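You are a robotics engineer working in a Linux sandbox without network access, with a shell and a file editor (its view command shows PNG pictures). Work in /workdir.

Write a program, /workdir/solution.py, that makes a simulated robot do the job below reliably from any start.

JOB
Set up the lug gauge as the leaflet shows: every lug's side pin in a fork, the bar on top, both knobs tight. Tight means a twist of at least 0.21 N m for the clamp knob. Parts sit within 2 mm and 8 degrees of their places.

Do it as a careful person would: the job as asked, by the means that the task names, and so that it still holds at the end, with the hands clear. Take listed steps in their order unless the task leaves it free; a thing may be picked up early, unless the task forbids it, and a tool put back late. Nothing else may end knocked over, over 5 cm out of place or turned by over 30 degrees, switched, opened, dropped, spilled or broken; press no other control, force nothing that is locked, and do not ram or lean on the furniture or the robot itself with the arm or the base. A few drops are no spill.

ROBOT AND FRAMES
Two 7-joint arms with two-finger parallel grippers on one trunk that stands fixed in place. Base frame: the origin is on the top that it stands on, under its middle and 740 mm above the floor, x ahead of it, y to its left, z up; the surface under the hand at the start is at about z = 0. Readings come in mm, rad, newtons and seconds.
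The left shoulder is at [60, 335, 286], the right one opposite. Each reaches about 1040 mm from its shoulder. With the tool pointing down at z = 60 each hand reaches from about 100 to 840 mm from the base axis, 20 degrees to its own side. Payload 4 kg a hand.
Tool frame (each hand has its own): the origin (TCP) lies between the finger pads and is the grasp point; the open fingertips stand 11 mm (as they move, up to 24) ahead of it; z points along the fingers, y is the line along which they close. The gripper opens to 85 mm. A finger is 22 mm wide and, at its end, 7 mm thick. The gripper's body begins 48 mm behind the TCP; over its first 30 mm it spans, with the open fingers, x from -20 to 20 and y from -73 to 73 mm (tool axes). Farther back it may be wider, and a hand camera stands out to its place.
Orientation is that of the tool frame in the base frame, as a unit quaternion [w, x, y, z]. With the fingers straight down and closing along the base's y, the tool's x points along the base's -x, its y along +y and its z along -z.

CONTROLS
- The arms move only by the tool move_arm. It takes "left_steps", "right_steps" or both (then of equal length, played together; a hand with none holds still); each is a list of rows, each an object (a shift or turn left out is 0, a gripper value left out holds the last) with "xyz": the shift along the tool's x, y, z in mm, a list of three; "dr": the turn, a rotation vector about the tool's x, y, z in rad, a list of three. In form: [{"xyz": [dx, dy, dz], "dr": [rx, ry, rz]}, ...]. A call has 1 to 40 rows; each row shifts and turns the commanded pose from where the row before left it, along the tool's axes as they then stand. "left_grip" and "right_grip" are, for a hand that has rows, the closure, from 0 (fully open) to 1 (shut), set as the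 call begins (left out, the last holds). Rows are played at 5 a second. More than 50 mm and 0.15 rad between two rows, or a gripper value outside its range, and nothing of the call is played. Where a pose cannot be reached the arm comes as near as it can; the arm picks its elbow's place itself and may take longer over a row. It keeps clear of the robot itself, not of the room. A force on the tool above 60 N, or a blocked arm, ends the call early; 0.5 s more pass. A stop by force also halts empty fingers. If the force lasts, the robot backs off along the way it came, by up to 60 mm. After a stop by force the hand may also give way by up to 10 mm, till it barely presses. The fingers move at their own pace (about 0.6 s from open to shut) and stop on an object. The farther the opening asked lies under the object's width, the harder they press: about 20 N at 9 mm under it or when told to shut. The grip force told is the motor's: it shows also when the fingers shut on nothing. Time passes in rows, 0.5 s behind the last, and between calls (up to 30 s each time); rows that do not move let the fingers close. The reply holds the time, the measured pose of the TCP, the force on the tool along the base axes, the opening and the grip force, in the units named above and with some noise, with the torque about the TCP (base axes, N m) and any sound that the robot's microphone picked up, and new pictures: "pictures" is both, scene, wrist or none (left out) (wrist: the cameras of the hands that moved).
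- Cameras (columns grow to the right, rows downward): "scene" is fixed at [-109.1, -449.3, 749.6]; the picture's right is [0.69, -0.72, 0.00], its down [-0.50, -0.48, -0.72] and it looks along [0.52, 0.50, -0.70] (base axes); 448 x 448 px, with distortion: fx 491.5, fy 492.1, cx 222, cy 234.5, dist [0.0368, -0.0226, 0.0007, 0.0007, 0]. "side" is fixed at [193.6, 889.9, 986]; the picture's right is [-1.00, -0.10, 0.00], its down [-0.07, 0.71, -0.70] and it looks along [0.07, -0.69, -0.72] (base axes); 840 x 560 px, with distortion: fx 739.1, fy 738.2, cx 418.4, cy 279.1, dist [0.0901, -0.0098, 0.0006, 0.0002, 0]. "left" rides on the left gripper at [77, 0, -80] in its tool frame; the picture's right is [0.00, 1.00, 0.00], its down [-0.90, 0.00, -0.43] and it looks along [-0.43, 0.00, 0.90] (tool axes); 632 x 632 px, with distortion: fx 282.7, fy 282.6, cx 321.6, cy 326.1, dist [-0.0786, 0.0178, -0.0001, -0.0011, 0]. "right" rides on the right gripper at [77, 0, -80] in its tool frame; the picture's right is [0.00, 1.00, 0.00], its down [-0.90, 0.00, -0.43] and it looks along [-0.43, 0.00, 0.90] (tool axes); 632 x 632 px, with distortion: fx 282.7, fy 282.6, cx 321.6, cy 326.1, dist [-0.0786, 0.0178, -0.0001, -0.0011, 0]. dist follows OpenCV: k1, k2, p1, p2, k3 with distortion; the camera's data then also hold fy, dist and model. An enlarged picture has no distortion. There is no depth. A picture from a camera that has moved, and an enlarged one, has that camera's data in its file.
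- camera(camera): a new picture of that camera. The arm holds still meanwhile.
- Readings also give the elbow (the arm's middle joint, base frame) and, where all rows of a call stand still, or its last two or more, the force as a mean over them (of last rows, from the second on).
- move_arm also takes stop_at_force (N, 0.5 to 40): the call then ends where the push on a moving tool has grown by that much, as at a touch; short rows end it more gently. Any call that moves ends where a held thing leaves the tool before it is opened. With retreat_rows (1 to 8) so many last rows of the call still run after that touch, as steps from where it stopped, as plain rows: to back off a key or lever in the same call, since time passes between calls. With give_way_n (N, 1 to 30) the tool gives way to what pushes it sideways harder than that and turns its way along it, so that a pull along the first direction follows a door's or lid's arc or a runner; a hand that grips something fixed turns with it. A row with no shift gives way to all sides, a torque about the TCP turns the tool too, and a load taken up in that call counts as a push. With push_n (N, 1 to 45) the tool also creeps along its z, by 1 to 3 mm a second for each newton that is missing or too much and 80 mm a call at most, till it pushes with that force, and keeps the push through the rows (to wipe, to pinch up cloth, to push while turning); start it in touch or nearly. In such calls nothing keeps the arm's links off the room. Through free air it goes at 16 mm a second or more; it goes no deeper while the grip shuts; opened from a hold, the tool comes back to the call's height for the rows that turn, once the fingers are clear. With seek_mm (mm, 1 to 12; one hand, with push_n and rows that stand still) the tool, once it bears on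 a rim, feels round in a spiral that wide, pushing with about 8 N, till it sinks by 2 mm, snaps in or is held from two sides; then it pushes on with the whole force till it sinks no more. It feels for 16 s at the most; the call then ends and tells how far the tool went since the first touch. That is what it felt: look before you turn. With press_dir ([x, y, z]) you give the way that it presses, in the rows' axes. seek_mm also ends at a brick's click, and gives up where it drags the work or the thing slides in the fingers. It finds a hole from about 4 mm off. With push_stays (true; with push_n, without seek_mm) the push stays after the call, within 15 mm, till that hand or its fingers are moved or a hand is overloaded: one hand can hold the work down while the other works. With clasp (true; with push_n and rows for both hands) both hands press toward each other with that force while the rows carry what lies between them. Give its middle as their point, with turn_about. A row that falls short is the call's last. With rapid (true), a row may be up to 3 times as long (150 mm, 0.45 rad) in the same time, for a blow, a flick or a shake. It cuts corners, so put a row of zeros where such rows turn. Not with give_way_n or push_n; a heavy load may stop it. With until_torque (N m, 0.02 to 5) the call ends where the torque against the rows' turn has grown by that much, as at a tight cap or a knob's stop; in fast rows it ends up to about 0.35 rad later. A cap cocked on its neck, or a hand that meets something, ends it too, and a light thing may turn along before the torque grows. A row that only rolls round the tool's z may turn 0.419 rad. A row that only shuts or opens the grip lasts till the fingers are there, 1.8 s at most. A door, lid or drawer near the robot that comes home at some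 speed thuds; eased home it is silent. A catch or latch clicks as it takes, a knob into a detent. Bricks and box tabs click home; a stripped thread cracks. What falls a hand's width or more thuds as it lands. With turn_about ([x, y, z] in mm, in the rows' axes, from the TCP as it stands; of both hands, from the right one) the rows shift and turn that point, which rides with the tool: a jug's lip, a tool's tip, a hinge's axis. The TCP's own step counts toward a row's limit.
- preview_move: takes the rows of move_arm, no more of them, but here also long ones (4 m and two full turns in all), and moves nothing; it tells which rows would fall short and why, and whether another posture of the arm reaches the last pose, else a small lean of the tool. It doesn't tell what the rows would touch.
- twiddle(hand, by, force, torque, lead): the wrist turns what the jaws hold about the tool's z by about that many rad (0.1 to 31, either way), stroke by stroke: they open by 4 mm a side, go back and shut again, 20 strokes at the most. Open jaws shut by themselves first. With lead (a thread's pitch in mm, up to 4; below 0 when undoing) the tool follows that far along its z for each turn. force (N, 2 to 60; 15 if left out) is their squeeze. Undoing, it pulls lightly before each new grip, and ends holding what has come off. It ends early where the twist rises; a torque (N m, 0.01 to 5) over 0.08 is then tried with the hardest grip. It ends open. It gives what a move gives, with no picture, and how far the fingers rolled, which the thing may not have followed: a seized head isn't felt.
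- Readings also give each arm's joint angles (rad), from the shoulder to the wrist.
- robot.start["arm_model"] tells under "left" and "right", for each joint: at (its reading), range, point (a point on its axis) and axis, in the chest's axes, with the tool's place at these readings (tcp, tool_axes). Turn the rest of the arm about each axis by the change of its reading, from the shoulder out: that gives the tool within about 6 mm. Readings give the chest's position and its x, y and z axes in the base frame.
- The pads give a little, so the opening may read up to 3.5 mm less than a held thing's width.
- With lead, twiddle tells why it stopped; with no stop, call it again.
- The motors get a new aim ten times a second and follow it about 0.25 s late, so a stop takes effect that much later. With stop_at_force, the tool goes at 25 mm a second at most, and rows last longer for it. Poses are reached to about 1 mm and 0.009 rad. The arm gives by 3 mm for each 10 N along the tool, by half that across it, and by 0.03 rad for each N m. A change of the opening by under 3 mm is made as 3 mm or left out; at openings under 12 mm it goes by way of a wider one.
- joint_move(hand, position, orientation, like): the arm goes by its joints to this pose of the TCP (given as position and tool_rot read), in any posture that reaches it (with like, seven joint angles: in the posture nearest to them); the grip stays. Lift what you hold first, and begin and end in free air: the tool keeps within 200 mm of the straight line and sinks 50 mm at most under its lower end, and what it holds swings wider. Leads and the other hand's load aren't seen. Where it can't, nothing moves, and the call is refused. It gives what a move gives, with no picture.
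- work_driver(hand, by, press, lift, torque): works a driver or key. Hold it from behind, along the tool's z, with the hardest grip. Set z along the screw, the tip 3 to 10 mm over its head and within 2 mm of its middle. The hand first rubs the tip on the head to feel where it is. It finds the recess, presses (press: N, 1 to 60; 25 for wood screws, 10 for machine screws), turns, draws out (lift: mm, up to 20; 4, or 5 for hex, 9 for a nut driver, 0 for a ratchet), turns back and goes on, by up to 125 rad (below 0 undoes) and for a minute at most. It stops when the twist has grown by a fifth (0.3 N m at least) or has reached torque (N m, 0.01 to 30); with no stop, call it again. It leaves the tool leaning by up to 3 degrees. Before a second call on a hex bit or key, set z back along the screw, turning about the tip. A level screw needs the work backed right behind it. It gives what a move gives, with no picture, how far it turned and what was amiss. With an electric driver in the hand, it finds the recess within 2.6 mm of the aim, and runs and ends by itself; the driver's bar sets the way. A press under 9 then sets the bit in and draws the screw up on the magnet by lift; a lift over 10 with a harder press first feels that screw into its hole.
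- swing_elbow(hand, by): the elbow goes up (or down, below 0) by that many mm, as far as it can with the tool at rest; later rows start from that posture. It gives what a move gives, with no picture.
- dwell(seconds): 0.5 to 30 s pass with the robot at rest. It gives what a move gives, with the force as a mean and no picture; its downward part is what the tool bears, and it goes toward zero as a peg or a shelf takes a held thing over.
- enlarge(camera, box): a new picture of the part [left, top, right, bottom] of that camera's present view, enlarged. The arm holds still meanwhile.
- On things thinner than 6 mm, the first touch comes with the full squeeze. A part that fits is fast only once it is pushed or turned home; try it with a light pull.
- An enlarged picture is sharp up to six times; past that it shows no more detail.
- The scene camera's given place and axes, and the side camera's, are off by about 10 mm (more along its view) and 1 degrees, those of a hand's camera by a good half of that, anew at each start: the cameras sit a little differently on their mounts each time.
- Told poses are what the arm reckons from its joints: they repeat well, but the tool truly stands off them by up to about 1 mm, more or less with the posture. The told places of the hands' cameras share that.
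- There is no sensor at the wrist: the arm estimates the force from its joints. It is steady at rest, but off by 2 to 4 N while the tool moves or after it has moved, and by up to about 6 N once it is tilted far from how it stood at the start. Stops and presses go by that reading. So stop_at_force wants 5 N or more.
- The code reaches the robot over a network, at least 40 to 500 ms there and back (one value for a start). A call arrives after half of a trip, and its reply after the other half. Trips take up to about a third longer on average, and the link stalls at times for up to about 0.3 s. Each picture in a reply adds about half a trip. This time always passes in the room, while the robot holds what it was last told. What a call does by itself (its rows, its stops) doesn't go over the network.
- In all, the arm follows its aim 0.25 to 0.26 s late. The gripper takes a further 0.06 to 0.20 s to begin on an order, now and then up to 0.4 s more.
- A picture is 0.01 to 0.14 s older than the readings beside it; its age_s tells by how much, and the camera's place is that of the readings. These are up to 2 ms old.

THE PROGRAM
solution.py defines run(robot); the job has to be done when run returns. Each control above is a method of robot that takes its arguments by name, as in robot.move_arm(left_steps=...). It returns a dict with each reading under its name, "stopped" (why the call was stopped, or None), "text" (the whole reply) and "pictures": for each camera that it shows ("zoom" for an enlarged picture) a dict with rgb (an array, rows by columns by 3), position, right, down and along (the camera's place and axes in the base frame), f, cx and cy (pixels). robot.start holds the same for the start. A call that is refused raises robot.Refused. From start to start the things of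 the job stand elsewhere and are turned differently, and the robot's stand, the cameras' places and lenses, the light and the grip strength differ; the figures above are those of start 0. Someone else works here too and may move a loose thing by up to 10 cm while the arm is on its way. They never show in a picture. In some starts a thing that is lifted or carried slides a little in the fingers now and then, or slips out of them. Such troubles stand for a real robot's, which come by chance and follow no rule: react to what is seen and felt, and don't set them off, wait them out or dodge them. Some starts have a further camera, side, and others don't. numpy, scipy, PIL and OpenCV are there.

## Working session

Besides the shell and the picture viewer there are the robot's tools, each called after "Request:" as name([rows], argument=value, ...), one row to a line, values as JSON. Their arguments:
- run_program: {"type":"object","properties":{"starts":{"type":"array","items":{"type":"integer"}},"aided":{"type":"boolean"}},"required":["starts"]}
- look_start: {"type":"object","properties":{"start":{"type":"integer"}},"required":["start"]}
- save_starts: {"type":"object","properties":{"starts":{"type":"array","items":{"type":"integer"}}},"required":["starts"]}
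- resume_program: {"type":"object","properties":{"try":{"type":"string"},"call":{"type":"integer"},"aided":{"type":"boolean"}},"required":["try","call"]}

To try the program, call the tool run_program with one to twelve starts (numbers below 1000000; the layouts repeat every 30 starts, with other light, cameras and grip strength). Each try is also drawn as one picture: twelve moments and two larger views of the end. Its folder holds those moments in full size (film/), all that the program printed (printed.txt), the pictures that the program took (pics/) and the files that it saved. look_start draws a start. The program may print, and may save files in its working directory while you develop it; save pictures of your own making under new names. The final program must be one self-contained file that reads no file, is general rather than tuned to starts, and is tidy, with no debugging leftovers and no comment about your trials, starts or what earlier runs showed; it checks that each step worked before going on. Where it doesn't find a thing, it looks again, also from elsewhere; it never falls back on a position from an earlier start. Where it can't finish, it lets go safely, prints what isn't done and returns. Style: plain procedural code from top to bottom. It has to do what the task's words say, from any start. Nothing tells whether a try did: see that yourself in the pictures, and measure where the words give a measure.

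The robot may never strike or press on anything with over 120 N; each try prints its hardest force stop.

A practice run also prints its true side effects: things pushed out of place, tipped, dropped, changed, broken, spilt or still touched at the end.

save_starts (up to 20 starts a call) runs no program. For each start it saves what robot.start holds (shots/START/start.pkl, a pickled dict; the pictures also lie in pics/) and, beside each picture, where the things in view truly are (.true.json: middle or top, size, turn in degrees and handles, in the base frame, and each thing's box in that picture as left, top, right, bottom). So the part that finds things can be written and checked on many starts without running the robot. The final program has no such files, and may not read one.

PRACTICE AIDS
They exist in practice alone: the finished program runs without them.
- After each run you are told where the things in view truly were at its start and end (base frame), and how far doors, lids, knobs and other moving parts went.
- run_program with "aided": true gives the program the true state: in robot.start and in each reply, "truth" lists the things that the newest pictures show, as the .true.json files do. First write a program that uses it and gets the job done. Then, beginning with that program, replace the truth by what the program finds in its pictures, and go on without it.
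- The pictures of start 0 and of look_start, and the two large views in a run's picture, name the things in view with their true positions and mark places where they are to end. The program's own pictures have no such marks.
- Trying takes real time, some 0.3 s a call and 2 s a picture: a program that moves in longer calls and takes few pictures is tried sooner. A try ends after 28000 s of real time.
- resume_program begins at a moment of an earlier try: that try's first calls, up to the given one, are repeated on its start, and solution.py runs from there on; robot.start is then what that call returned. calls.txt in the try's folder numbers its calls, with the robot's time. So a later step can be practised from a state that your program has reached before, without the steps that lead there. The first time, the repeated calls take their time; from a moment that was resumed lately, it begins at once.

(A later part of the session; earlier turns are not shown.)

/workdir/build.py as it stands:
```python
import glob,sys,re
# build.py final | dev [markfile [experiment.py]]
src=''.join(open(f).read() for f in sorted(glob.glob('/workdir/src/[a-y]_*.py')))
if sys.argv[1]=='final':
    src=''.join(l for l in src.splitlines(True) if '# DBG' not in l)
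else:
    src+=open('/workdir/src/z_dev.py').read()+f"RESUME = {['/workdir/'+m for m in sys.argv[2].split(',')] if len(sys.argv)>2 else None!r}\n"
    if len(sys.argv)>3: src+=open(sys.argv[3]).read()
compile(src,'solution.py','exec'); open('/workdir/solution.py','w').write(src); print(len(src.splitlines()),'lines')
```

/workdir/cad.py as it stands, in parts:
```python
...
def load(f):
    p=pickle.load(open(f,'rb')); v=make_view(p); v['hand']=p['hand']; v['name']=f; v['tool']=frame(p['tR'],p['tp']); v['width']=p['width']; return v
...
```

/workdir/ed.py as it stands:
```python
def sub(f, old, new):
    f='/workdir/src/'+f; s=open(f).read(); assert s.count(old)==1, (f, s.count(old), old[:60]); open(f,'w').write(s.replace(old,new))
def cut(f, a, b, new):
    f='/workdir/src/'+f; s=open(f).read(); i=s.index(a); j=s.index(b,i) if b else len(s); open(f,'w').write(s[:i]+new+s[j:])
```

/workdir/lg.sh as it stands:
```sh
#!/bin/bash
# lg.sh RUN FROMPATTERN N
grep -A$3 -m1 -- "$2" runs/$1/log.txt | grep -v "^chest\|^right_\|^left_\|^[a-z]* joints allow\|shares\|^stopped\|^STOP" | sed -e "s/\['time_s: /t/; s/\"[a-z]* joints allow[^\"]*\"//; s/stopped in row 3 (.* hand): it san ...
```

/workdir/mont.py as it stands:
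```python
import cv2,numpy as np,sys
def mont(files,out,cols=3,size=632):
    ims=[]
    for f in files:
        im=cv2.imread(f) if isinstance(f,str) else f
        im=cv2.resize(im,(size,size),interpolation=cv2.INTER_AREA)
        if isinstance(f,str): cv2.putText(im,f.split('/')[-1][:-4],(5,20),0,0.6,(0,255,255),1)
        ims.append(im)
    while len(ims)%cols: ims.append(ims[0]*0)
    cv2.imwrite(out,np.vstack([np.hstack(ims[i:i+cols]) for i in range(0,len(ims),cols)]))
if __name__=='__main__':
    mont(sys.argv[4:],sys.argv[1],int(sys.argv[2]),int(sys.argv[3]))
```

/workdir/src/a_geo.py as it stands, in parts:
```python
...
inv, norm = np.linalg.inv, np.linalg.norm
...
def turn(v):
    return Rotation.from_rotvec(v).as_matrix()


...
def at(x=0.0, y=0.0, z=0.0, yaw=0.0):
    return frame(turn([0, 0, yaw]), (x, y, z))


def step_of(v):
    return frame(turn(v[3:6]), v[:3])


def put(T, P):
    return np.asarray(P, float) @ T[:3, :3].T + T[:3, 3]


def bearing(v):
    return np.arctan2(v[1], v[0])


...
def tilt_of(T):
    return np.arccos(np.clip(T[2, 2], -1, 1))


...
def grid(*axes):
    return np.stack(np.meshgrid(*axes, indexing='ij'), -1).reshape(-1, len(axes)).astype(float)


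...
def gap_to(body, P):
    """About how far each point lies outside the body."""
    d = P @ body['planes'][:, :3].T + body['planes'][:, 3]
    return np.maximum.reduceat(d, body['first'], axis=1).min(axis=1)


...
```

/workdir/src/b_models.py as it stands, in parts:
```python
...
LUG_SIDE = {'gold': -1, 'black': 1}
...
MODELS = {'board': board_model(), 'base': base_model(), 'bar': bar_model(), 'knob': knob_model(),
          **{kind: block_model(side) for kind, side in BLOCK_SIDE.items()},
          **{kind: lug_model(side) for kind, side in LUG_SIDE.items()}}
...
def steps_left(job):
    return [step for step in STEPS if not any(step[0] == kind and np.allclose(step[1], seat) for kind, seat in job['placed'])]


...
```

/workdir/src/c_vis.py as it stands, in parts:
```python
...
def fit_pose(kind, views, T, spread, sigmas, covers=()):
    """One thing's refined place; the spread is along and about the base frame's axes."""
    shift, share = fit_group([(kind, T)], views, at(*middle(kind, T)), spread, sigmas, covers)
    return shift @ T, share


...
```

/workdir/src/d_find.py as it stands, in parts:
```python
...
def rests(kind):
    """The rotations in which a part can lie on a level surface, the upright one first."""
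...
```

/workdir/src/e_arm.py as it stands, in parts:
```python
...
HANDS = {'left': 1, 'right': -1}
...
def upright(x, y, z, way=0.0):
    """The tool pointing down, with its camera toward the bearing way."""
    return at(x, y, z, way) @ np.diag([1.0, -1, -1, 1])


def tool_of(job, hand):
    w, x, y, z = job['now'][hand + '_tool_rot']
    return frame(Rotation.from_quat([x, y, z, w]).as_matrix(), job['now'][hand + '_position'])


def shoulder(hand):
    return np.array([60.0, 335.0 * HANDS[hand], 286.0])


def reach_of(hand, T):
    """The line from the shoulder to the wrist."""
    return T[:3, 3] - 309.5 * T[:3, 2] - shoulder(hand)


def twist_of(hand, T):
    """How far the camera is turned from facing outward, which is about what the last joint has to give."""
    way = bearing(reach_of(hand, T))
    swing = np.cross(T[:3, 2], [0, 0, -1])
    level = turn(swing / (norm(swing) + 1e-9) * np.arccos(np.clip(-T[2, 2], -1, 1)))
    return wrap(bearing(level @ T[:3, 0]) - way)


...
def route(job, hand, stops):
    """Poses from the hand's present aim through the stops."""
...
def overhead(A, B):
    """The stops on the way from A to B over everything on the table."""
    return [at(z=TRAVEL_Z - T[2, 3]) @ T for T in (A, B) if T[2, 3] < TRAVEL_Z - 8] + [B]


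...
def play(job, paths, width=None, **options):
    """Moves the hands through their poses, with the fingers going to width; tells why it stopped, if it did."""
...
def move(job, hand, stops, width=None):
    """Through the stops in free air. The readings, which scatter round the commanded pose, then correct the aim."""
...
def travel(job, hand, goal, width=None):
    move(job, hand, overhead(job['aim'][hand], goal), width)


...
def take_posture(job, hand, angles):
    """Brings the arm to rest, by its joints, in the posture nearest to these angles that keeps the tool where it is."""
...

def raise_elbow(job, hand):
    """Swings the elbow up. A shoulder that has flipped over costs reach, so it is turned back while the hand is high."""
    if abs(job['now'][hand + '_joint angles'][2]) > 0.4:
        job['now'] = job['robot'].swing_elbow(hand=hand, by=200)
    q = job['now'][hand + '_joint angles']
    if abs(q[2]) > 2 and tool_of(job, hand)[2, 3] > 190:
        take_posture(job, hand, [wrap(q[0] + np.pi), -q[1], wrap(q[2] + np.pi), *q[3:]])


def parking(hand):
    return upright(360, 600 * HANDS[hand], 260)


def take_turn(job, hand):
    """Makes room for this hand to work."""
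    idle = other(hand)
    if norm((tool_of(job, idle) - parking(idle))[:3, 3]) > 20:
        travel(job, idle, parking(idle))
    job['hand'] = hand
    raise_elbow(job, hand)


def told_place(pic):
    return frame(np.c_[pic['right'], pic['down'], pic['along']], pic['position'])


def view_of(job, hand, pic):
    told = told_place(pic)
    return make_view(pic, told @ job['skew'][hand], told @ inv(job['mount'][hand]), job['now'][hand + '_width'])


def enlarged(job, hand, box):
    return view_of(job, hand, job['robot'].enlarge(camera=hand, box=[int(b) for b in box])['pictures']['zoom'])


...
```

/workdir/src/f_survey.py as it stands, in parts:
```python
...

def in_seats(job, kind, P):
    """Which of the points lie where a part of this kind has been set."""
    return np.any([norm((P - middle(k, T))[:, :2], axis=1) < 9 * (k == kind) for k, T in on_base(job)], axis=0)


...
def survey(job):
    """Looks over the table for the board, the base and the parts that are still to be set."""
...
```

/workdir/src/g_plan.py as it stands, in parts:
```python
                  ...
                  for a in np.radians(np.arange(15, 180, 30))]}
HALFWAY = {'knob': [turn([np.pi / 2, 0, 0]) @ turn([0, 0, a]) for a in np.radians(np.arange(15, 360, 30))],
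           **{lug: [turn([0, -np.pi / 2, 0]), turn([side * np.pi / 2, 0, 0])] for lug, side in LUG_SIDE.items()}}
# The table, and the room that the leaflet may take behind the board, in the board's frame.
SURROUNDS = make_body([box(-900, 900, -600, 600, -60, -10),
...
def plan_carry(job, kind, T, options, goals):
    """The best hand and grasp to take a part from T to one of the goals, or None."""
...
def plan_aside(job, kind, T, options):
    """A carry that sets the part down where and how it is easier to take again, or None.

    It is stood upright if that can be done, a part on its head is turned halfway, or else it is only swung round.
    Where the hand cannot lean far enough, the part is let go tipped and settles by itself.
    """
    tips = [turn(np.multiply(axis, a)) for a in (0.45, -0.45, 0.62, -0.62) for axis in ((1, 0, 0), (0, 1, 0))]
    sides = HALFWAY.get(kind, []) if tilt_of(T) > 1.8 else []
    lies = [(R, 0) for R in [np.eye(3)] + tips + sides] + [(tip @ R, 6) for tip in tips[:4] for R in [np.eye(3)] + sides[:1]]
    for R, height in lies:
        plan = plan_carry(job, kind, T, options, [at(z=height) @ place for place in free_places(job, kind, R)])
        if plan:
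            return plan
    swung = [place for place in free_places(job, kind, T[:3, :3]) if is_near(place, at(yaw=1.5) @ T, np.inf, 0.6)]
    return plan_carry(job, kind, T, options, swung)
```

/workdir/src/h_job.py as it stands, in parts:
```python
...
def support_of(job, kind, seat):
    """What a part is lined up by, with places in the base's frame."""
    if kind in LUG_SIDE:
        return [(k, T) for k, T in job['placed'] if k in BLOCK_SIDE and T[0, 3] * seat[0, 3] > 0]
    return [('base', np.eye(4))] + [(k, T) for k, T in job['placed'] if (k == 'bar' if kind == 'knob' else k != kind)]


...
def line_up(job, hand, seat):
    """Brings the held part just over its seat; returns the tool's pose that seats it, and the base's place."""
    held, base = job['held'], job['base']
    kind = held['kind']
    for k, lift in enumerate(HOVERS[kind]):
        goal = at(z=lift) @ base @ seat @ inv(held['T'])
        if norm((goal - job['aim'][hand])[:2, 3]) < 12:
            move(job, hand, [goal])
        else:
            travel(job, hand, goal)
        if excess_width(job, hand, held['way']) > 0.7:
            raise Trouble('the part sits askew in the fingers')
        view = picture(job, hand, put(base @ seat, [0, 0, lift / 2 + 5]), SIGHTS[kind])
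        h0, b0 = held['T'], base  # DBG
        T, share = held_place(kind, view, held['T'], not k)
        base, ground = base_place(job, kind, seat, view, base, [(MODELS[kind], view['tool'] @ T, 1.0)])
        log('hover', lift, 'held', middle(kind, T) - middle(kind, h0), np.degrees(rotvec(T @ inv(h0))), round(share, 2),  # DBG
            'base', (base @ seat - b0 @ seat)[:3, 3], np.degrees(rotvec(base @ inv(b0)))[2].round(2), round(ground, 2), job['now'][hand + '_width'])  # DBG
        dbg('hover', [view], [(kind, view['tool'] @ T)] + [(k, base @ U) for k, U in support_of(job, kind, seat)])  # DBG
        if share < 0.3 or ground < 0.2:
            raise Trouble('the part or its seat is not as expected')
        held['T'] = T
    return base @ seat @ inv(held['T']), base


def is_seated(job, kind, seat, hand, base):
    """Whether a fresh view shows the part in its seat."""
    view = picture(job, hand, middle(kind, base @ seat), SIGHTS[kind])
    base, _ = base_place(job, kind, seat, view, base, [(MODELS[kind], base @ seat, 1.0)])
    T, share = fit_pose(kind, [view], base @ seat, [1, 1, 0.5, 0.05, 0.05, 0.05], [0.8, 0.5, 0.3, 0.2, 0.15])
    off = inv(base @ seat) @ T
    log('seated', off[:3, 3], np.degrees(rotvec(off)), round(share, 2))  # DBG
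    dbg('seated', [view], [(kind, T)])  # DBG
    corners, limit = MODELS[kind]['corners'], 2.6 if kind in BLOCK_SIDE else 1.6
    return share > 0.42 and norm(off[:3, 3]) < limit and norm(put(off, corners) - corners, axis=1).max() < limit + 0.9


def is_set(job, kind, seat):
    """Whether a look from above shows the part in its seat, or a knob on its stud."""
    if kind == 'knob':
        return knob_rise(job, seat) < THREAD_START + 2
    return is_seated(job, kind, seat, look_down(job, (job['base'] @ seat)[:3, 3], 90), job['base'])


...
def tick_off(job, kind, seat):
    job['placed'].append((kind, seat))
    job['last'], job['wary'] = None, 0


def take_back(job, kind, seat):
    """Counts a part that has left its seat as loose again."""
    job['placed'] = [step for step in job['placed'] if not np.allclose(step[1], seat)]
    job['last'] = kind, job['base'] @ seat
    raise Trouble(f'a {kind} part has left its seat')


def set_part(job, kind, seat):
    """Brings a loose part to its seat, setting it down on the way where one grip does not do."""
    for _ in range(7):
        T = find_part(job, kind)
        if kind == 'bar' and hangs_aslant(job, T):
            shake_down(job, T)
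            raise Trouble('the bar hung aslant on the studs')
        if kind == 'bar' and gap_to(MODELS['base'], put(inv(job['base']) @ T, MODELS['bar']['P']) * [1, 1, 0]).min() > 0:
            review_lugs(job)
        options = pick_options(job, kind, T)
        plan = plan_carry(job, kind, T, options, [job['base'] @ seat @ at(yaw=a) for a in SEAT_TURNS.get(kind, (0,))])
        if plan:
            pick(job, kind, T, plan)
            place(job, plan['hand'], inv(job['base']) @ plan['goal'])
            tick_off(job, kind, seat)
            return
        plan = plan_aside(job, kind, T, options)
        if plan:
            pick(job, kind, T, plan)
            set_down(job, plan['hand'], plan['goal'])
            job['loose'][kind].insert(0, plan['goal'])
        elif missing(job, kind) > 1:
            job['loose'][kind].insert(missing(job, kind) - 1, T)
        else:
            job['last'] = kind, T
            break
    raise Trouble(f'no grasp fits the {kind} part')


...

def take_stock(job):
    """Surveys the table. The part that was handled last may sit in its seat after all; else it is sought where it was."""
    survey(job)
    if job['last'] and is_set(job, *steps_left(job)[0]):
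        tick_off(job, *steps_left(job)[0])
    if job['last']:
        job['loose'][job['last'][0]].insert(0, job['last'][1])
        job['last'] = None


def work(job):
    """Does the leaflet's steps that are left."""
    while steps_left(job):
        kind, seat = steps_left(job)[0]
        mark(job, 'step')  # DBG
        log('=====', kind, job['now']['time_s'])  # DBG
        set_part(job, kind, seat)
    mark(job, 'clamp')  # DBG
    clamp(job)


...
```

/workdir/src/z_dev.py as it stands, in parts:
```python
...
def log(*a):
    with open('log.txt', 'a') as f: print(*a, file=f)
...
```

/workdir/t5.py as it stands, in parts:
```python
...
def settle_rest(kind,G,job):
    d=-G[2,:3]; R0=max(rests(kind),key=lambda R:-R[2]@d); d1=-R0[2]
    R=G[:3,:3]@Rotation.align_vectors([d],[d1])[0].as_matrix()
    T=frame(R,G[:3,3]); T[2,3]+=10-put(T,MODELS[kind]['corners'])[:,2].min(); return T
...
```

```bash
cd /workdir && python - <<'E'
import glob,re
for r in sorted(glob.glob('runs/03[235]_*')):
    L=open(r+'/log.txt').read().split('\n')
    for i,l in enumerate(L):
        if l.startswith('posture') and 'feel' not in L[i-1]: print(r[5:],l[8:])
E
cat x3.py; python - <<'E'
from ed import *
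cut('e_arm.py','def raise_elbow','def take_turn','''def parking(hand):
    return upright(360, 600 * HANDS[hand], 260)


def is_flipped(job, hand):
    q = job['now'][hand + '_joint angles']
    return abs(q[2]) > 2 or abs(q[4]) > 2 or q[5] < -0.5


def raise_elbow(job, hand):
    """Swings the elbow up. A shoulder or wrist that has flipped over costs reach, so it is turned back beside the work."""
    if abs(job['now'][hand + '_joint angles'][2]) > 0.4:
        job['now'] = job['robot'].swing_elbow(hand=hand, by=200)
    if is_flipped(job, hand):
        # With the tool in line with the forearm, it stays where it is while the wrist turns over.
        way = bearing(reach_of(hand, parking(hand)))
        in_line = upright(*shoulder(hand)[:2], 0, way) @ at(330, 0, -520) @ step_of([0, 0, 0, 0, 1.0, 0]) @ at(z=309.5)
        play(job, {hand: route(job, hand, overhead(job['aim'][hand], parking(hand)) + [in_line])})
        take_posture(job, hand, [way, 0, 0, 2, 0, 0, 0])
        job['aim'][hand] = tool_of(job, hand)
        move(job, hand, [parking(hand)])
        log('unflipped', job['now'][hand + '_joint angles'])  # DBG


''')
E
grep -n "def parking" -A3 src/e_arm.py; cat > x5.py <<'E'

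def experiment(job):
    for hand in HANDS:
        log(hand, job['now'][hand + '_joint angles'])
    take_turn(job, 'left')
    globals()['is_flipped'] = lambda *a: True
    raise_elbow(job, 'right')
E
python build.py dev runs/035_start84/mark332.pkl x5.py; python - <<'E'
import pickle
d=pickle.load(open('/workdir/runs/035_start84/mark21.pkl','rb'))[0] if 0 else None
import glob
s=pickle.load(open(glob.glob('/workdir/shots/*/start.pkl')[0],'rb'))
m=s['arm_model']['left']; print([j['range'] for j in m['joints']] if 'joints' in m else m)
E
```

```text
035_start84 left [2.065, 0.609, 2.077, 1.878, 2.616, -1.587, -3.051] [-1.187, -0.623, -1.143, 1.827, 2.578, -1.602, -3.03] None
035_start84 left [-1.475, -0.241, -2.044, 2.094, 2.876, -0.953, -2.929] [-1.475, -0.241, -2.044, 2.094, 2.876, -0.953, -2.929] None
def experiment(job):
    kind, seat = steps_left(job)[0]
    set_part(job, kind, seat)
188:def parking(hand):
189-    return upright(360, 600 * HANDS[hand], 260)
190-
191-
1626 lines
{'at': [0.0281, 0.24033, -0.47194, 1.53938, 0.111, 1.38981, 2.633], 'range': [[-3.05433, 3.05433], [-2.19911, 2.19911], [-3.05433, 3.05433], [0.03491, 2.53073], [-3.05433, 3.05433], [-2.04204, 2.04204], [-3.05433, 3.05433]], 'point': [[60.0, 330.0, -128.3], [60.2, 335.4, 0.0], [110.4, 340.3, 204.4], [157.5, 333.3, 409.4], [333.5, 228.0, 372.3], [424.5, 177.1, 353.0], [424.2, 177.2, 185.6]], 'axis': [[0.0, 0.0, -1.0], [0.0281, 0.9996, 0.0], [0.2379, -0.0067, 0.9713], [0.4664, 0.8779, -0.1082], [0.859, -0.4787, -0.1814], [0.4869, 0.8735, 0.0007], [-0.0009, 0.0013, -1.0]], 'slides': [False, False, False, False, False, False, False], 'tcp': [424.1, 177.3, 43.5], 'tool_axes': [[-1.0, 0.0, 0.0009], [0.0, 1.0, 0.0013], [-0.0009, 0.0013, -1.0]]}
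```

```bash
cd /workdir && python - <<'E'
from ed import *
sub('e_arm.py',"[way, 0, 0, 2, 0, 0, 0]","[-HANDS[hand] * way, 0, 0, 2, 0, 0, 0]")
E
cat > x5.py <<'E'

def experiment(job):
    hand = 'left'
    travel(job, hand, parking(hand))
    now = job['now']
    log(hand, job['now'][hand + '_joint angles'])
    try:
        job['now'] = job['robot'].joint_move(hand=hand, position=now[hand + '_position'], orientation=now[hand + '_tool_rot'], like=[-0.72, 0.2, 0, 1.7, 0, 1.25, 0])
        log(job['now']['text'])
    except Exception as e:
        log('refused', e)
    raise_elbow(job, hand)
    log(hand, job['now'][hand + '_joint angles'])
E
python build.py dev runs/035_start84/mark332.pkl x5.py; python mont.py m1.jpg 4 390 $(ls shots/*/pics/*side.png | head -8)
```

```text
1632 lines
```

Request:
resume_program(try="035_start84", call=332)

```text
start 84: the program ran to its end; ended at 752 s after 2 calls; force stops 0; side effects: none; picture: runs/036_start84/film.png
truly, at the start (base frame, mm): gauge base middle [335.0, 30.0, 42.0], turned -90.0 degrees; plated lug middle [374.0, 251.0, 22.0], turned -170.0 degrees; plated lug middle [260.0, 253.0, 22.0], turned 95.0 degrees; plated lug middle [259.0, 187.0, 18.0], turned 161.0 degrees; nest block middle [139.0, 143.0, 16.0], turned 140.0 degrees; plated lug middle [257.0, -129.0, 18.0], turned -94.0 degrees; plated lug middle [306.0, -182.0, 22.0], turned -5.0 degrees; plated lug middle [262.0, -175.0, 22.0], turned -174.0 degrees; nest block middle [196.0, -39.0, 20.0], turned -72.0 degrees; gauge bar middle [422.0, 30.0, 23.0], turned -90.0 degrees; clamp knob middle [432.0, 282.0, 18.0], turned 42.0 degrees; clamp knob middle [350.0, -282.0, 18.0], turned -117.0 degrees; gauge leaflet middle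 [570.0, -1.0, 133.0], turned -89.0 degrees; gauge kit board middle [310.0, 30.0, 9.0], turned -90.0 degrees
truly, at the end (base frame, mm): gauge base middle [335.0, 30.0, 42.0], turned -90.0 degrees; plated lug middle [336.0, 84.0, 46.0], turned -180.0 degrees; plated lug middle [336.0, 52.0, 46.0], turned -180.0 degrees; plated lug middle [336.0, 117.0, 46.0], turned 180.0 degrees; nest block middle [333.0, 85.0, 36.0], turned -90.0 degrees; plated lug middle [243.0, -112.0, 20.0], turned -110.0 degrees; plated lug middle [336.0, 9.0, 46.0], turned 180.0 degrees; plated lug middle [395.0, 14.0, 24.0], turned 19.0 degrees; nest block middle [333.0, -25.0, 36.0], turned -90.0 degrees; gauge bar middle [422.0, 30.0, 23.0], turned -90.0 degrees; clamp knob middle [432.0, 282.0, 18.0], turned 42.0 degrees; clamp knob middle [350.0, -282.0, 18.0], turned -117.0 degrees; yellow cloth middle [319.0, -502.0, 18.0], its own corners [[252.0, -436.0, 1.0], [216.0, -521.0, 21.0], [419.0, -531.0, 3.0], [354.0, -400.0, 1.0]], 34% lying open; white tray middle [555.0, 580.0, 15.0], turned -90.0 degrees
```

View /workdir/m1.jpg

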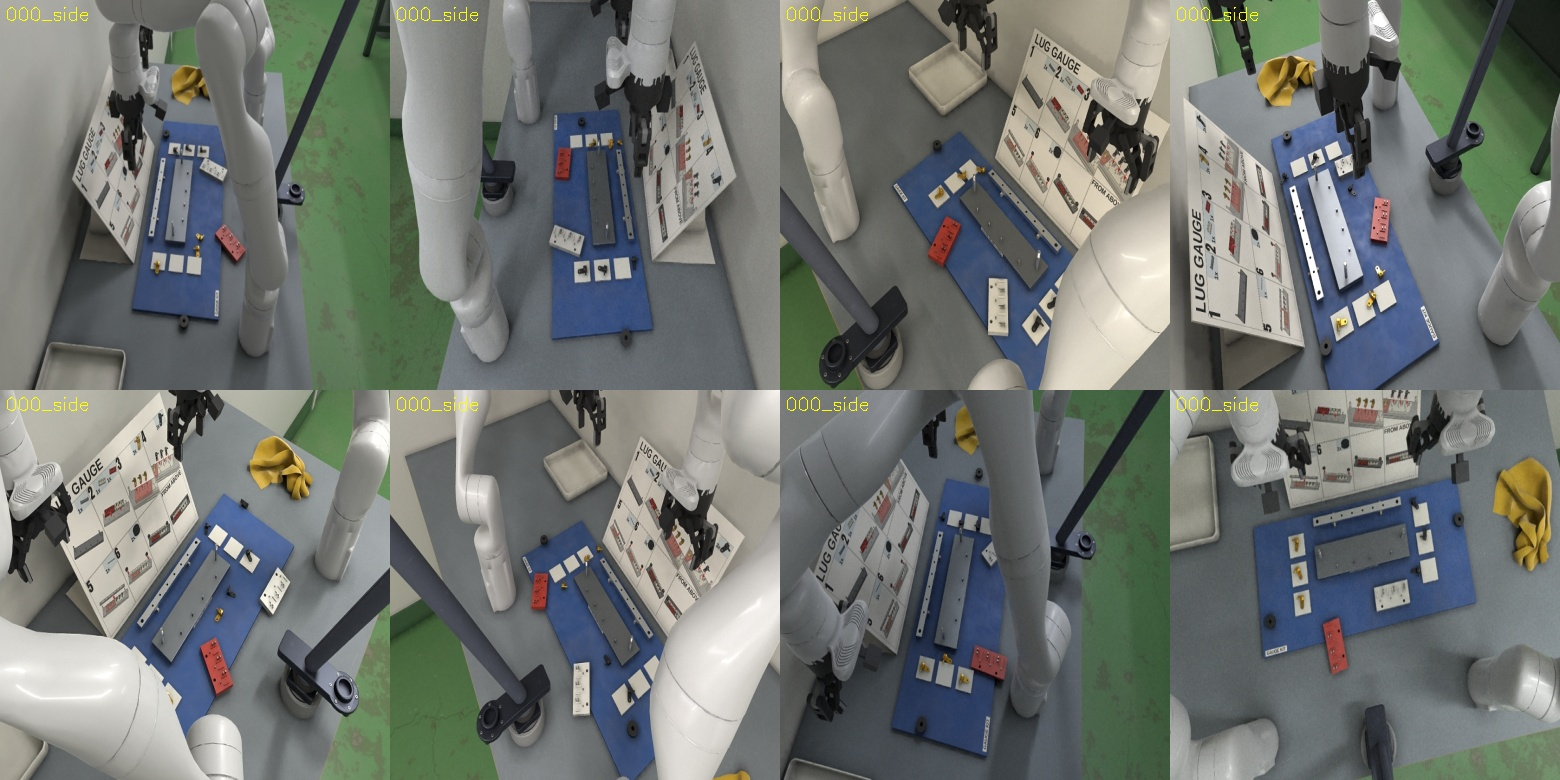

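```bash
cd /workdir && cut -c1-250 runs/036_start84/log.txt | grep -v "^right\|^chest"
```

```text
/workdir/runs/035_start84/mark332.pkl 735.0
left [-3.058, -0.606, -1.74, 1.669, 2.534, -1.396, -1.735]
time_s: 751.9
left_position: [359.7, 600.2, 260.1]
left_tool_rot: [0.001, 1.0, -0.003, -0.001]
left_wrist_force: [0.7, 0.3, 0.2]
left_ft_torque: [-0.15, 0.17, 0.08]
left_width: 85.1
left_finger_force: 0.1
left_joint angles: [-0.984, 0.297, -0.325, 1.682, 0.101, 1.183, 0.639]
left_elbow: [122.0, 433.8, 689.0]
left [-0.984, 0.297, -0.325, 1.682, 0.101, 1.183, 0.639]
END 334 calls 11 s real 1 s cpu
```

View /workdir/runs/036_start84/film.png

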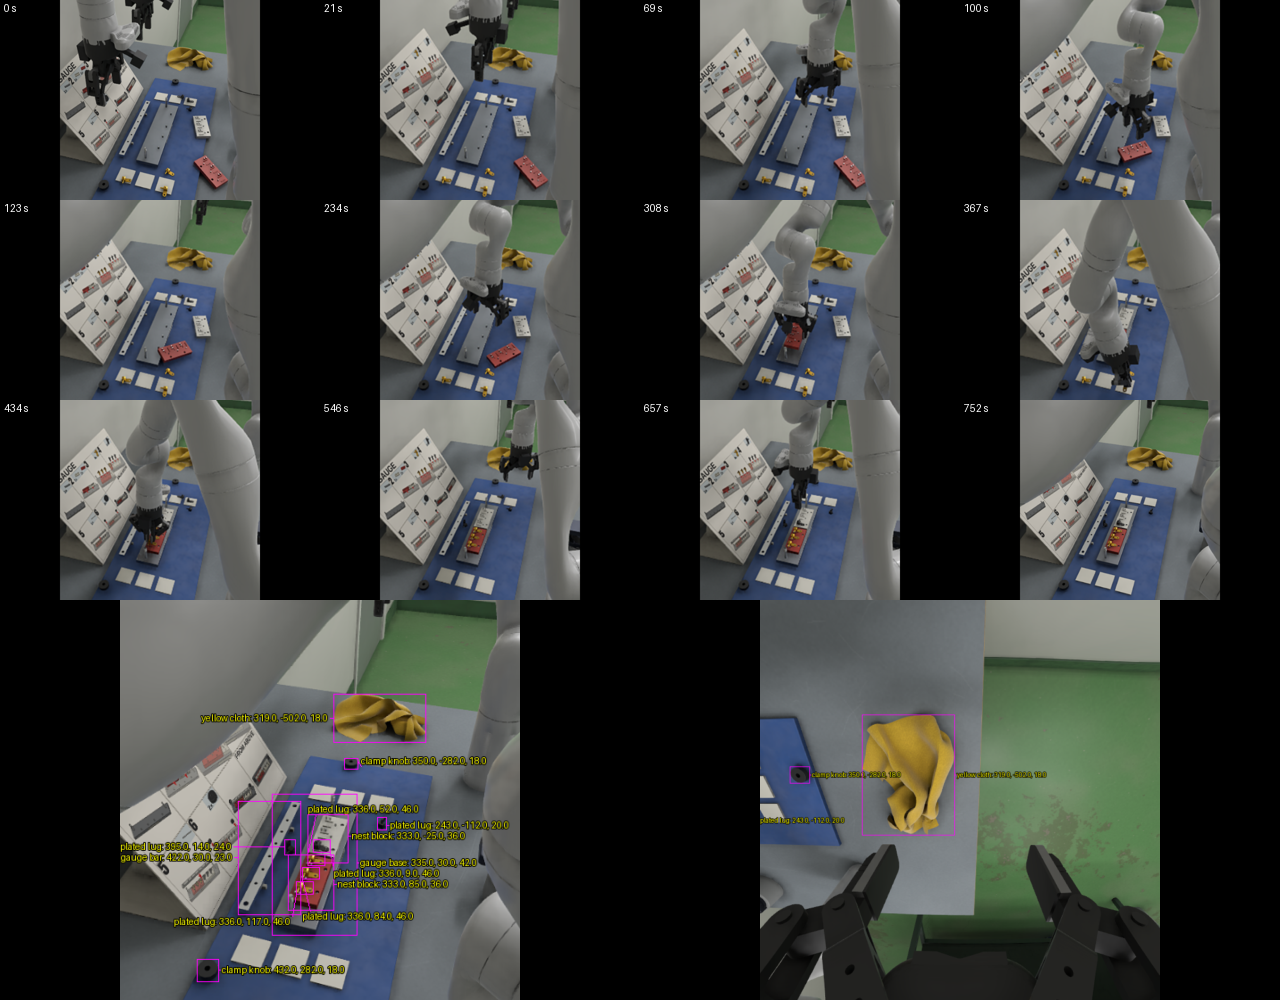

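```bash
cd /workdir && python - <<'E'
from ed import *
cut('e_arm.py','def is_flipped','def take_turn','''def raise_elbow(job, hand):
    """Swings the elbow up. A shoulder or wrist that has flipped over costs reach, so it is turned back beside the work."""
    if abs(job['now'][hand + '_joint angles'][2]) > 0.4:
        job['now'] = job['robot'].swing_elbow(hand=hand, by=200)
    q, home = job['now'][hand + '_joint angles'], parking(hand)
    if abs(q[2]) > 2 or abs(q[4]) > 2 or q[5] < -0.5:
        play(job, {hand: route(job, hand, overhead(job['aim'][hand], home))})
        first, last = -HANDS[hand] * bearing(reach_of(hand, home)), -HANDS[hand] * twist_of(hand, home)
        take_posture(job, hand, [first, 0.2, 0, 1.7, 0, 1.25, last])


''')
E
python - <<'E'
import glob,re,collections,numpy as np
G=collections.defaultdict(list);S=collections.defaultdict(list)
for r in sorted(glob.glob('runs/03[235]_*')):
    for l in open(r+'/log.txt'):
        if l.startswith('====='): k=l.split()[1]
        if l.startswith('hover'): G[k].append((float(l.split()[-2]),r[14:]))
        if l.startswith('seated'): S[k].append((float(l.split()[-1]),r[14:]))
for k in G: print('ground',k,sorted(G[k])[:12 if k in('gold','black') else 5])
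for k in ('red','white'): print('seated',k,sorted(S[k])[:12])
E
```

```text
ground red [(0.54, '76'), (0.55, '76'), (0.6, '69'), (0.6, '92'), (0.65, '69')]
ground white [(0.48, '75'), (0.48, '83'), (0.48, '85'), (0.5, '104'), (0.51, '75')]
ground gold [(0.18, '90'), (0.21, '90'), (0.23, '90'), (0.26, '90'), (0.26, '90'), (0.31, '90'), (0.34, '90'), (0.52, '84'), (0.53, '77'), (0.55, '110'), (0.56, '75'), (0.56, '84')]
ground black [(0.48, '80'), (0.52, '69'), (0.53, '110'), (0.53, '75'), (0.54, '66'), (0.54, '70'), (0.54, '87'), (0.55, '75'), (0.55, '86'), (0.55, '88'), (0.56, '67'), (0.56, '81')]
ground bar [(0.6, '92'), (0.61, '92'), (0.63, '67'), (0.63, '76'), (0.64, '104')]
ground knob [(0.28, '81'), (0.36, '71'), (0.37, '82'), (0.38, '64'), (0.38, '84')]
seated red [(0.05, '88'), (0.06, '89'), (0.1, '86'), (0.12, '84'), (0.12, '87'), (0.57, '76'), (0.58, '75'), (0.6, '79'), (0.62, '71'), (0.62, '78'), (0.63, '69'), (0.63, '87')]
seated white [(0.09, '76'), (0.1, '92'), (0.13, '72'), (0.14, '72'), (0.59, '76'), (0.59, '90'), (0.61, '75'), (0.61, '79'), (0.62, '110'), (0.63, '71'), (0.63, '72'), (0.63, '80')]
```

```bash
cd /workdir && python - <<'E'
from ed import *
sub('h_job.py',"""        if share < 0.3 or ground < 0.2:
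""","""        if kind in LUG_SIDE and ground < 0.36:
            take_back(job, *support_of(job, kind, seat)[0])
        if share < 0.3 or ground < 0.2:
""")
sub('h_job.py',"""    T, share = fit_pose(kind, [view], base @ seat, [1, 1, 0.5, 0.05, 0.05, 0.05], [0.8, 0.5, 0.3, 0.2, 0.15])
""","""    above = [(MODELS[k], base @ U, 0.5) for k, U in job['placed'] if U[2, 3] > seat[2, 3] + 1]
    T, share = fit_pose(kind, [view], base @ seat, [1, 1, 0.5, 0.05, 0.05, 0.05], [0.8, 0.5, 0.3, 0.2, 0.15], above)
""")
cut('h_job.py','def take_stock','def work','''def take_stock(job):
    """Surveys the table. The part that was handled last may sit in its seat after all.

    Else it is sought first where it was, and then on the gauge, where it would be in the way of the others.
    """
    survey(job)
    if job['last'] and is_set(job, *steps_left(job)[0]):
        tick_off(job, *steps_left(job)[0])
    if job['last']:
        (kind, T), job['last'] = job['last'], None
        found = job['loose'][kind]
        first = [k for k, U in enumerate(found) if over_base(job, kind, U)][:2]
        found[:] = [T] + [found[k] for k in first] + [U for k, U in enumerate(found) if k not in first]


''')
sub('h_job.py',"gap_to(MODELS['base'], put(inv(job['base']) @ T, MODELS['bar']['P']) * [1, 1, 0]).min() > 0:","not over_base(job, kind, T):")
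sub('f_survey.py','def in_seats(','''def over_base(job, kind, T):
    return gap_to(MODELS['base'], put(inv(job['base']) @ T, MODELS[kind]['P']) * [1, 1, 0]).min() <= 0


def in_seats(''')
E
python build.py dev runs/035_start83/mark333.pkl,runs/035_start86/mark316.pkl,runs/035_start89/mark238.pkl,runs/035_start85/mark430.pkl,runs/035_start90/mark260.pkl,runs/035_start84/mark332.pkl; python - <<'E'
import pickle
for m in "83/mark333 86/mark316 89/mark238 85/mark430 90/mark260 84/mark332".split(): print(m,pickle.load(open(f'/workdir/runs/035_start{m}.pkl','rb'))[0]['now']['time_s'])
E
```

```text
1622 lines
83/mark333 753.6
86/mark316 605.0
89/mark238 507.3
85/mark430 915.3
90/mark260 485.9
84/mark332 734.8
```

Request:
resume_program(try="035_start89", call=238)

```text
start 89: the program ran to its end; ended at 1504 s after 369 calls; force stops 0; side effects: none; picture: runs/037_start89/film.png
truly, at the start (base frame, mm): gauge base middle [313.0, 23.0, 42.0], turned 87.0 degrees; plated lug middle [431.0, 212.0, 18.0], turned 100.0 degrees; plated lug middle [350.0, 227.0, 22.0], turned 137.0 degrees; plated lug middle [274.0, 205.0, 20.0], turned 116.0 degrees; nest block middle [167.0, 208.0, 18.0], turned 116.0 degrees; plated lug middle [353.0, -172.0, 22.0], turned -160.0 degrees; plated lug middle [435.0, -145.0, 18.0], turned 98.0 degrees; plated lug middle [271.0, -178.0, 22.0], turned -53.0 degrees; nest block middle [232.0, -36.0, 20.0], turned -90.0 degrees; gauge bar middle [427.0, 38.0, 23.0], turned -90.0 degrees; clamp knob middle [354.0, 292.0, 18.0], turned 54.0 degrees; clamp knob middle [381.0, -242.0, 18.0], turned 167.0 degrees; gauge leaflet middle [577.0, 52.0, 133.0], turned -91.0 degrees; gauge kit board middle [315.0,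 38.0, 9.0], turned -90.0 degrees; yellow cloth middle [319.0, -502.0, 18.0], its own corners [[252.0, -436.0, 1.0], [216.0, -521.0, 21.0], [419.0, -531.0, 3.0], [354.0, -400.0, 1.0]], 34% lying open
truly, at the end (base frame, mm): gauge base middle [313.0, 23.0, 42.0], turned 87.0 degrees; plated lug middle [312.0, 2.0, 46.0], turned -3.0 degrees; plated lug middle [309.0, -31.0, 46.0], turned -3.0 degrees; plated lug middle [308.0, -65.0, 46.0], turned -3.0 degrees; nest block middle [312.0, -32.0, 36.0], turned 87.0 degrees; plated lug middle [316.0, 79.0, 46.0], turned -4.0 degrees; plated lug middle [318.0, 112.0, 46.0], turned -3.0 degrees; plated lug middle [314.0, 45.0, 46.0], turned -4.0 degrees; nest block middle [319.0, 78.0, 36.0], turned 87.0 degrees; gauge bar middle [304.0, 24.0, 55.0], turned -93.0 degrees; clamp knob middle [311.0, 152.0, 67.0], turned 177.0 degrees; clamp knob middle [297.0, -104.0, 67.0], turned 98.0 degrees; yellow cloth middle [319.0, -502.0, 18.0], its own corners [[252.0, -436.0, 1.0], [216.0, -521.0, 21.0], [419.0, -531.0, 3.0], [354.0, -400.0, 1.0]], 34% lying open; white tray middle [555.0, 580.0, 15.0], turned -90.0 degrees
Setback: the part is not between the fingers
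The gauge is set up and both knobs are tight.
```

```bash
cd /workdir && ./lg.sh 037_start89 "=====" 60 170 | grep -v "survey\|^base\|settle" | head -44
```

```text
===== gold 507.3
close gold left [251.2 169.8  24.8  79.1 143.2] 0.58
plan right 12.1 pitch -150 tcp [-13.9    0.   -17.45] open 17 twist 0.16 1.45 span 512.0
pregrasp [ 0.08  0.7  -0.77] [1.63 0.06 0.1 ] 0.61
  press [-0.23  0.21  0.53] [-2. -1.  1.] [-1.1, -1.6, 1.1]
grip 11.1 32.1 [-1.1, -1.6, 1.3]
  press [-1.27  1.73 -2.21] [-5. -1.  4.] [-0.9, -2.4, 7.9]
close gold right [231.4  36.7  24.8 139.4 143.3] 0.61
plan right 14.0 pitch 165 tcp [  4.3   0.  -21. ] open 17 twist 0.73 1.45 span 421.0
pregrasp [-0.86  0.28 -0.53] [-0.06  0.26 -0.19] 0.7
  press [ 0.1  -0.47  0.06] [-1. -4.  4.] [-0.5, -1.8, 1.9]
grip 10.8 32.0 [-0.4, -1.6, 2.2]
  press [ 0.27  0.13 -0.03] [ 0. -7. -2.] [0.3, 0.6, 3.1]
close gold right [239.1 103.2  15.5 -72.9  89.4] 0.64
plan right 10.2 pitch 75 tcp [32.06  0.   12.25] open 18 twist 0.77 1.57 span 536.0
pregrasp [-0.17 -0.    0.07] [-0.25  0.06  0.01] 0.73
  press [ 0.09 -0.3   0.19] [-0. -1. -0.] [-0.3, -1.8, 2.2]
grip 10.8 31.6 [-0.1, -1.6, 2.5]
  press [ 0.58  0.13 -1.7 ] [-1.  4.  1.] [0.9, -3.1, 5.2]
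close gold right [229.4  60.5  11.9 -60.1   0.7] 0.64
plan right 2.7 pitch 0 tcp [ 0.   2.5 30.1] open 17 twist -0.64 0.65 span 434.0
pregrasp [ 0.08 -0.32 -0.3 ] [-0.06 -0.45 -0.22] 0.72
  press [ 0.28 -0.03 -0.3 ] [ 0. -2.  2.] [-0.1, -1.3, 1.4]
grip 10.0 32.2 [-0.2, -1.3, 1.5]
hover 20 held [-0.46  0.01  0.22] [-0.21 -0.54 -0.19] 0.78 base [-0.16  1.51 -0.14] 0.23 0.72 10.0
hover 8 held [-0.11  0.01  0.15] [-0.12 -0.   -0.07] 0.76 base [ 0.13 -0.15  0.14] 0.03 0.69 10.0
  press [-0.28  0.03 -0.27] [ 0.  0. -1.] [-1.2, -0.8, 1.3]
lack 0.26
seated [ 0.26 -0.45  0.09] [ 0.07  0.52 -0.34] 0.77
mark step 317 d 15
===== black 674.1
close black right [ 262.  -174.1   15.2  -52.5    0.4] 0.6
plan right 3.2 pitch 0 tcp [ 0.  -2.5 30.1] open 17 twist -0.02 0.52 span 262.0
pregrasp [-0.45 -0.22  0.04] [0.15 0.08 0.04] 0.7
  press [-0.64  0.12 -0.32] [-4. -3.  0.] [0.4, -0.9, 2.0]
grip 10.0 31.7 [0.5, -0.9, 2.2]
hover 20 held [ 0.08 -0.03  0.38] [ 0.17 -0.26 -0.1 ] 0.73 base [-0.13  1.14 -0.29] 0.24 0.71 10.0
hover 8 held [-0.05 -0.01  0.09] [0.08 0.01 0.06] 0.73 base [ 0.16  0.06 -0.03] 0.01 0.73 10.0
  press [-0.35 -0.11 -0.38] [-0. -0. -2.] [-1.9, -0.6, 0.7]
lack 0.37
seated [ 0.38 -0.41  0.13] [ 0.27 -0.03  0.11] 0.71
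mark step 339 d 21
===== black 700.1
close black right [ 359.8 -164.9   14.7 -159.7    0.3] 0.65
```

Request:
resume_program(try="035_start85", call=430)

```text
start 85: the program ran to its end; ended at 2849 s after 713 calls; force stops 0; side effects: none; picture: runs/038_start85/film.png
truly, at the start (base frame, mm): gauge base middle [335.0, 30.0, 42.0], turned -90.0 degrees; plated lug middle [260.0, 52.0, 18.0], turned 115.0 degrees; plated lug middle [267.0, 176.0, 18.0], turned -160.0 degrees; plated lug middle [262.0, 235.0, 22.0], turned 174.0 degrees; nest block middle [162.0, 143.0, 18.0], turned -80.0 degrees; plated lug middle [359.0, -171.0, 22.0], turned -82.0 degrees; plated lug middle [293.0, -194.0, 22.0], turned -146.0 degrees; plated lug middle [438.0, -156.0, 18.0], turned -111.0 degrees; nest block middle [190.0, -147.0, 20.0], turned -78.0 degrees; gauge bar middle [422.0, 30.0, 23.0], turned -90.0 degrees; clamp knob middle [358.0, 330.0, 18.0], turned -146.0 degrees; clamp knob middle [407.0, -296.0, 18.0], turned -89.0 degrees; gauge leaflet middle [573.0, 48.0, 133.0], turned -90.0 degrees; gauge kit board middle [310.0, 30.0, 9.0], turned -90.0 degrees
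truly, at the end (base frame, mm): gauge base middle [335.0, 30.0, 42.0], turned -90.0 degrees; plated lug middle [335.0, 52.0, 46.0], turned -180.0 degrees; plated lug middle [336.0, 84.0, 46.0], turned -180.0 degrees; plated lug middle [335.0, 117.0, 46.0], turned 179.0 degrees; nest block middle [332.0, 85.0, 36.0], turned -90.0 degrees; plated lug middle [335.0, 7.0, 46.0], turned -180.0 degrees; plated lug middle [335.0, -58.0, 46.0], turned -180.0 degrees; plated lug middle [335.0, -25.0, 46.0], turned -180.0 degrees; nest block middle [333.0, -25.0, 36.0], turned -90.0 degrees; gauge bar middle [344.0, 30.0, 55.0], turned -90.0 degrees; clamp knob middle [344.0, 158.0, 68.0], turned -175.0 degrees; clamp knob middle [344.0, -98.0, 67.0], turned -94.0 degrees; yellow cloth middle [319.0, -502.0, 18.0], its own corners [[252.0, -436.0, 1.0], [216.0, -521.0, 21.0], [420.0, -531.0, 3.0], [354.0, -400.0, 1.0]], 34% lying open; white tray middle [555.0, 580.0, 15.0], turned -90.0 degrees
Setback: no grasp fits the knob part
Setback: no grasp fits the knob part
Setback: no grasp fits the knob part
Setback: no grasp fits the knob part
The gauge is set up and both knobs are tight.
```

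```bash
cd /workdir && grep "^close\|^plan\|TROUBLE\|^preview\|posture" runs/038_start85/log.txt | cut -c1-130 | (head -24; echo ...; tail -12)
```

```text
close knob left [386.7  92.8  26.5   7.1 179.8] 0.58
plan left 4.6 pitch 180 tcp [ 0.   0.  -9.6] open 38.8 twist 0.5 1.99 span 411.0
close knob left [241.3  -0.1  26.    6.8 179.7] 0.56
plan left 6.2 pitch 165 tcp [  1.45   5.4  -10.87] open 38.8 twist -0.1 -1.68 span 468.0
close knob left [232.7 -28.9  25.9  15.8 179.6] 0.65
plan left 6.4 pitch 165 tcp [  1.45   5.4  -10.87] open 38.8 twist 0.07 -1.68 span 489.0
close knob left [232.8 -28.   25.9  15.1 179.7] 0.6
plan left 6.3 pitch 165 tcp [  1.45   5.4  -10.87] open 38.8 twist 0.06 -1.68 span 489.0
close knob left [232.3 -28.4  26.   11.8 179.8] 0.65
plan left 6.2 pitch 165 tcp [  1.45   5.4  -10.87] open 38.8 twist 0.02 -1.68 span 490.0
close knob left [233.  -28.   25.9  15.3 179.6] 0.63
preview left hand would fall short: row 30, 31, 32, 33 (row 30: the arm would meet the robot's body; short by 2.0 mm and 0.087 rad
plan left 6.5 pitch 165 tcp [  1.45   5.4  -10.87] open 38.8 twist 0.06 -1.68 span 489.0
close knob left [233.1 -28.2  25.8  16.1 179.7] 0.6
plan left 6.5 pitch 165 tcp [  1.45   5.4  -10.87] open 38.8 twist 0.08 -1.68 span 489.0
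TROUBLE no grasp fits the knob part 1196.3
close knob left [233.7 -27.7  25.9  14.9 179.7] 0.65
plan left 6.2 pitch 165 tcp [  1.45   5.4  -10.87] open 38.8 twist 0.06 -1.68 span 488.0
close knob left [232.9 -27.9  25.6  15.  179.7] 0.58
plan left 6.8 pitch 165 tcp [  1.45   5.4  -10.87] open 38.8 twist 0.06 -1.68 span 489.0
close knob left [233.2 -28.   26.   13.9 179.7] 0.64
plan left 6.1 pitch 165 tcp [  1.45   5.4  -10.87] open 38.8 twist 0.05 -1.68 span 489.0
close knob left [231.6 -29.2  25.7  15.1 179.8] 0.64
plan left 6.6 pitch 165 tcp [  1.45   5.4  -10.87] open 38.8 twist 0.07 -1.68 span 490.0
...
```

```bash
cd /workdir && grep "^close\|^plan\|TROUBLE\|^preview\|posture\|^hover\|^rise" runs/038_start85/log.txt | cut -c1-130 | grep -B8 -m1 "^rise.* 7\.[0-9]*.*0\.[5-7]"; python - <<'E'
from ed import *
cut('g_plan.py',"HALFWAY = {","# The table, and the room","""# Ways to set down a part that lies on its head, so that it stays turned halfway: (rotation, height of letting go).
HALFWAY = {'knob': [(turn([a, 0, 0]) @ turn([0, 0, b]), 0) for a, b in np.radians(grid((90, 99), range(15, 360, 30)))],
           **{lug: [(turn([0, -np.pi / 2, 0]), 0), (turn([side * np.pi / 2, 0, 0]), 0), (turn([0, -2.02, 0]), 6)]
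              for lug, side in LUG_SIDE.items()}}
""")
cut('g_plan.py',"    sides = HALFWAY.get","        plan = plan_carry(job, kind, T, options, [at(z=height)","""    halfway = HALFWAY.get(kind, []) if tilt_of(T) > 1.8 else []
    for R, height in [(R, 0) for R in [np.eye(3)] + tips] + halfway + [(R, 6) for R in tips[:4]]:
""")
s=open('t5.py').read()
s=s.replace("R0=max(rests(kind),key=lambda R:-R[2]@d); d1=-R0[2]","""m=MODELS[kind]; cells=grid(*np.linspace(m['corners'].min(0),m['corners'].max(0),24).T); C=m['corners']-cells[gap_to(m,cells)<.01].mean(0); d1=d.copy()
    for _ in range(3000):
        c=C[(C@d1).argmax()]; d1-=0.0002*(c-(c@d1)*d1); d1/=norm(d1)""")
open('t5.py','w').write(s)
E
python t5.py knob "(1,10)" 8 2>&1 | grep -v Warn
```

```text
close knob left [232.8 -28.4  26.   16.1 179.7] 0.57
plan left 6.3 pitch 165 tcp [  1.45   5.4  -10.87] open 38.8 twist 0.08 -1.68 span 489.0
TROUBLE no grasp fits the knob part 2234.9
rise left + [-0.    0.02 -2.76] 0.14 bar [-0.52  0.12  0.4 ] 0.73 2280.0
close knob left [253.3   6.2  10.1  17.5   0.3] 0.67
plan left 0.0 pitch 0 tcp [ 0.   0.  29.6] open 38.8 twist 0.04 -1.36 span 386.0
hover 40 held [-0.58  0.04 -3.67] [-0.09  0.49  0.03] 0.73 base [-0.01  0.41 -0.33] 0.04 0.49 28.8
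hover 19 held [ 0.05 -0.   -0.07] [-0.03  0.18  0.02] 0.72 base [ 0.39 -0.01 -0.54] 0.03 0.51 28.8
rise left + [-0.32  0.12  7.57] 0.64 bar [-0.75 -0.17  0.37] 0.73 2316.3
knob [-1. -0.3 0. ] [ 202.4 -85.2  24.4 -144.6  90. ] > OK 5 1s
knob [-1. -0.3 0. ] [ 442.6 282.8  24.4 -176.4  90. ] > STUCK 2s
knob [-1. -0.3 0. ] [359.9 261.8 24.4 -65.1 90. ] > OK 6 1s
knob [-1. -0.3 0. ] [ 263.2 279.9  24.4 -153.3  90. ] > [-0.4 0. -0.9] c25 > OK 0 2s
knob [-1. -0.3 0. ] [198.1 87.7 24.4 177.7 90. ] > OK 19 1s
knob [-1. -0.3 0. ] [ 271.2 -172.4  24.4 125.9  90. ] > OK 10 1s
knob [-1. -0.3 0. ] [334.3 262.6 24.4 150.4 90. ] > OK 4 0s
knob [-1. -0.3 0. ] [444. 223.2 24.4 -21.7 90. ] > STUCK 2s
knob [0. 0. 1.] [253.4 -6.5 25.  3.4 180. ] > [0. 0. 1.] c4 > [0. 0. 1.] c4 > [0. 0. 1.] c4 > [0. 0. 1.] c4 > [0. 0. 1.] c4 > [0. 0. 1.] c4 > LOOP 77s
knob [0. 0. 1.] [ 257. -121.3  25.  -91.3 180. ] > [0. 0. 1.] c4 > [0. 0. 1.] c4 > [0. 0. 1.] c4 > [0. 0. 1.] c4 > [0. 0. 1.] c4 > [0. 0. 1.] c4 > LOOP 76s
knob [0. 0. 1.] [265.2 -75.7 25. -24.6 180. ] > [0. 0. 1.] c5 > [0. 0. 1.] c4 > [0. 0. 1.] c4 > [0. 0. 1.] c4 > [0. 0. 1.] c4 > [0. 0. 1.] c4 > LOOP 82s
knob [0. 0. 1.] [229.7 115.4 25. -95.6 180. ] > [0. 0. 1.] c4 > [0. 0. 1.] c4 > [0. 0. 1.] c4 > [0. 0. 1.] c4 > [0. 0. 1.] c4 > [0. 0. 1.] c4 > LOOP 91s
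knob [0. 0. 1.] [262.8 182.2 25. -31. 180. ] > [0. 0. 1.] c5 > [0. 0. 1.] c4 > [0. 0. 1.] c4 > [0. 0. 1.] c4 > [0. 0. 1.] c4 > [0. 0. 1.] c4 > LOOP 78s
knob [0. 0. 1.] [ 231.5 155.8  25. -103.5 180. ] > [0. 0. 1.] c5 > [0. 0. 1.] c4 > [0. 0. 1.] c4 > [0. 0. 1.] c4 > [0. 0. 1.] c4 > [0. 0. 1.] c4 > LOOP 81s
knob [0. 0. 1.] [183.6 117.7 25. 112.8 180. ] > [0. 0. 1.] c5 > [0. 0. 1.] c4 > [0. 0. 1.] c4 > [0. 0. 1.] c4 > [0. 0. 1.] c4 > [0. 0. 1.] c4 > LOOP 70s
knob [0. 0. 1.] [ 189.3 -199.3  25.  107.2 180. ] > [0. 0. 1.] c4 > [0. 0. 1.] c4 > [0. 0. 1.] c4 > [0. 0. 1.] c4 > [0. 0. 1.] c4 > [0. 0. 1.] c4 > LOOP 67s
```

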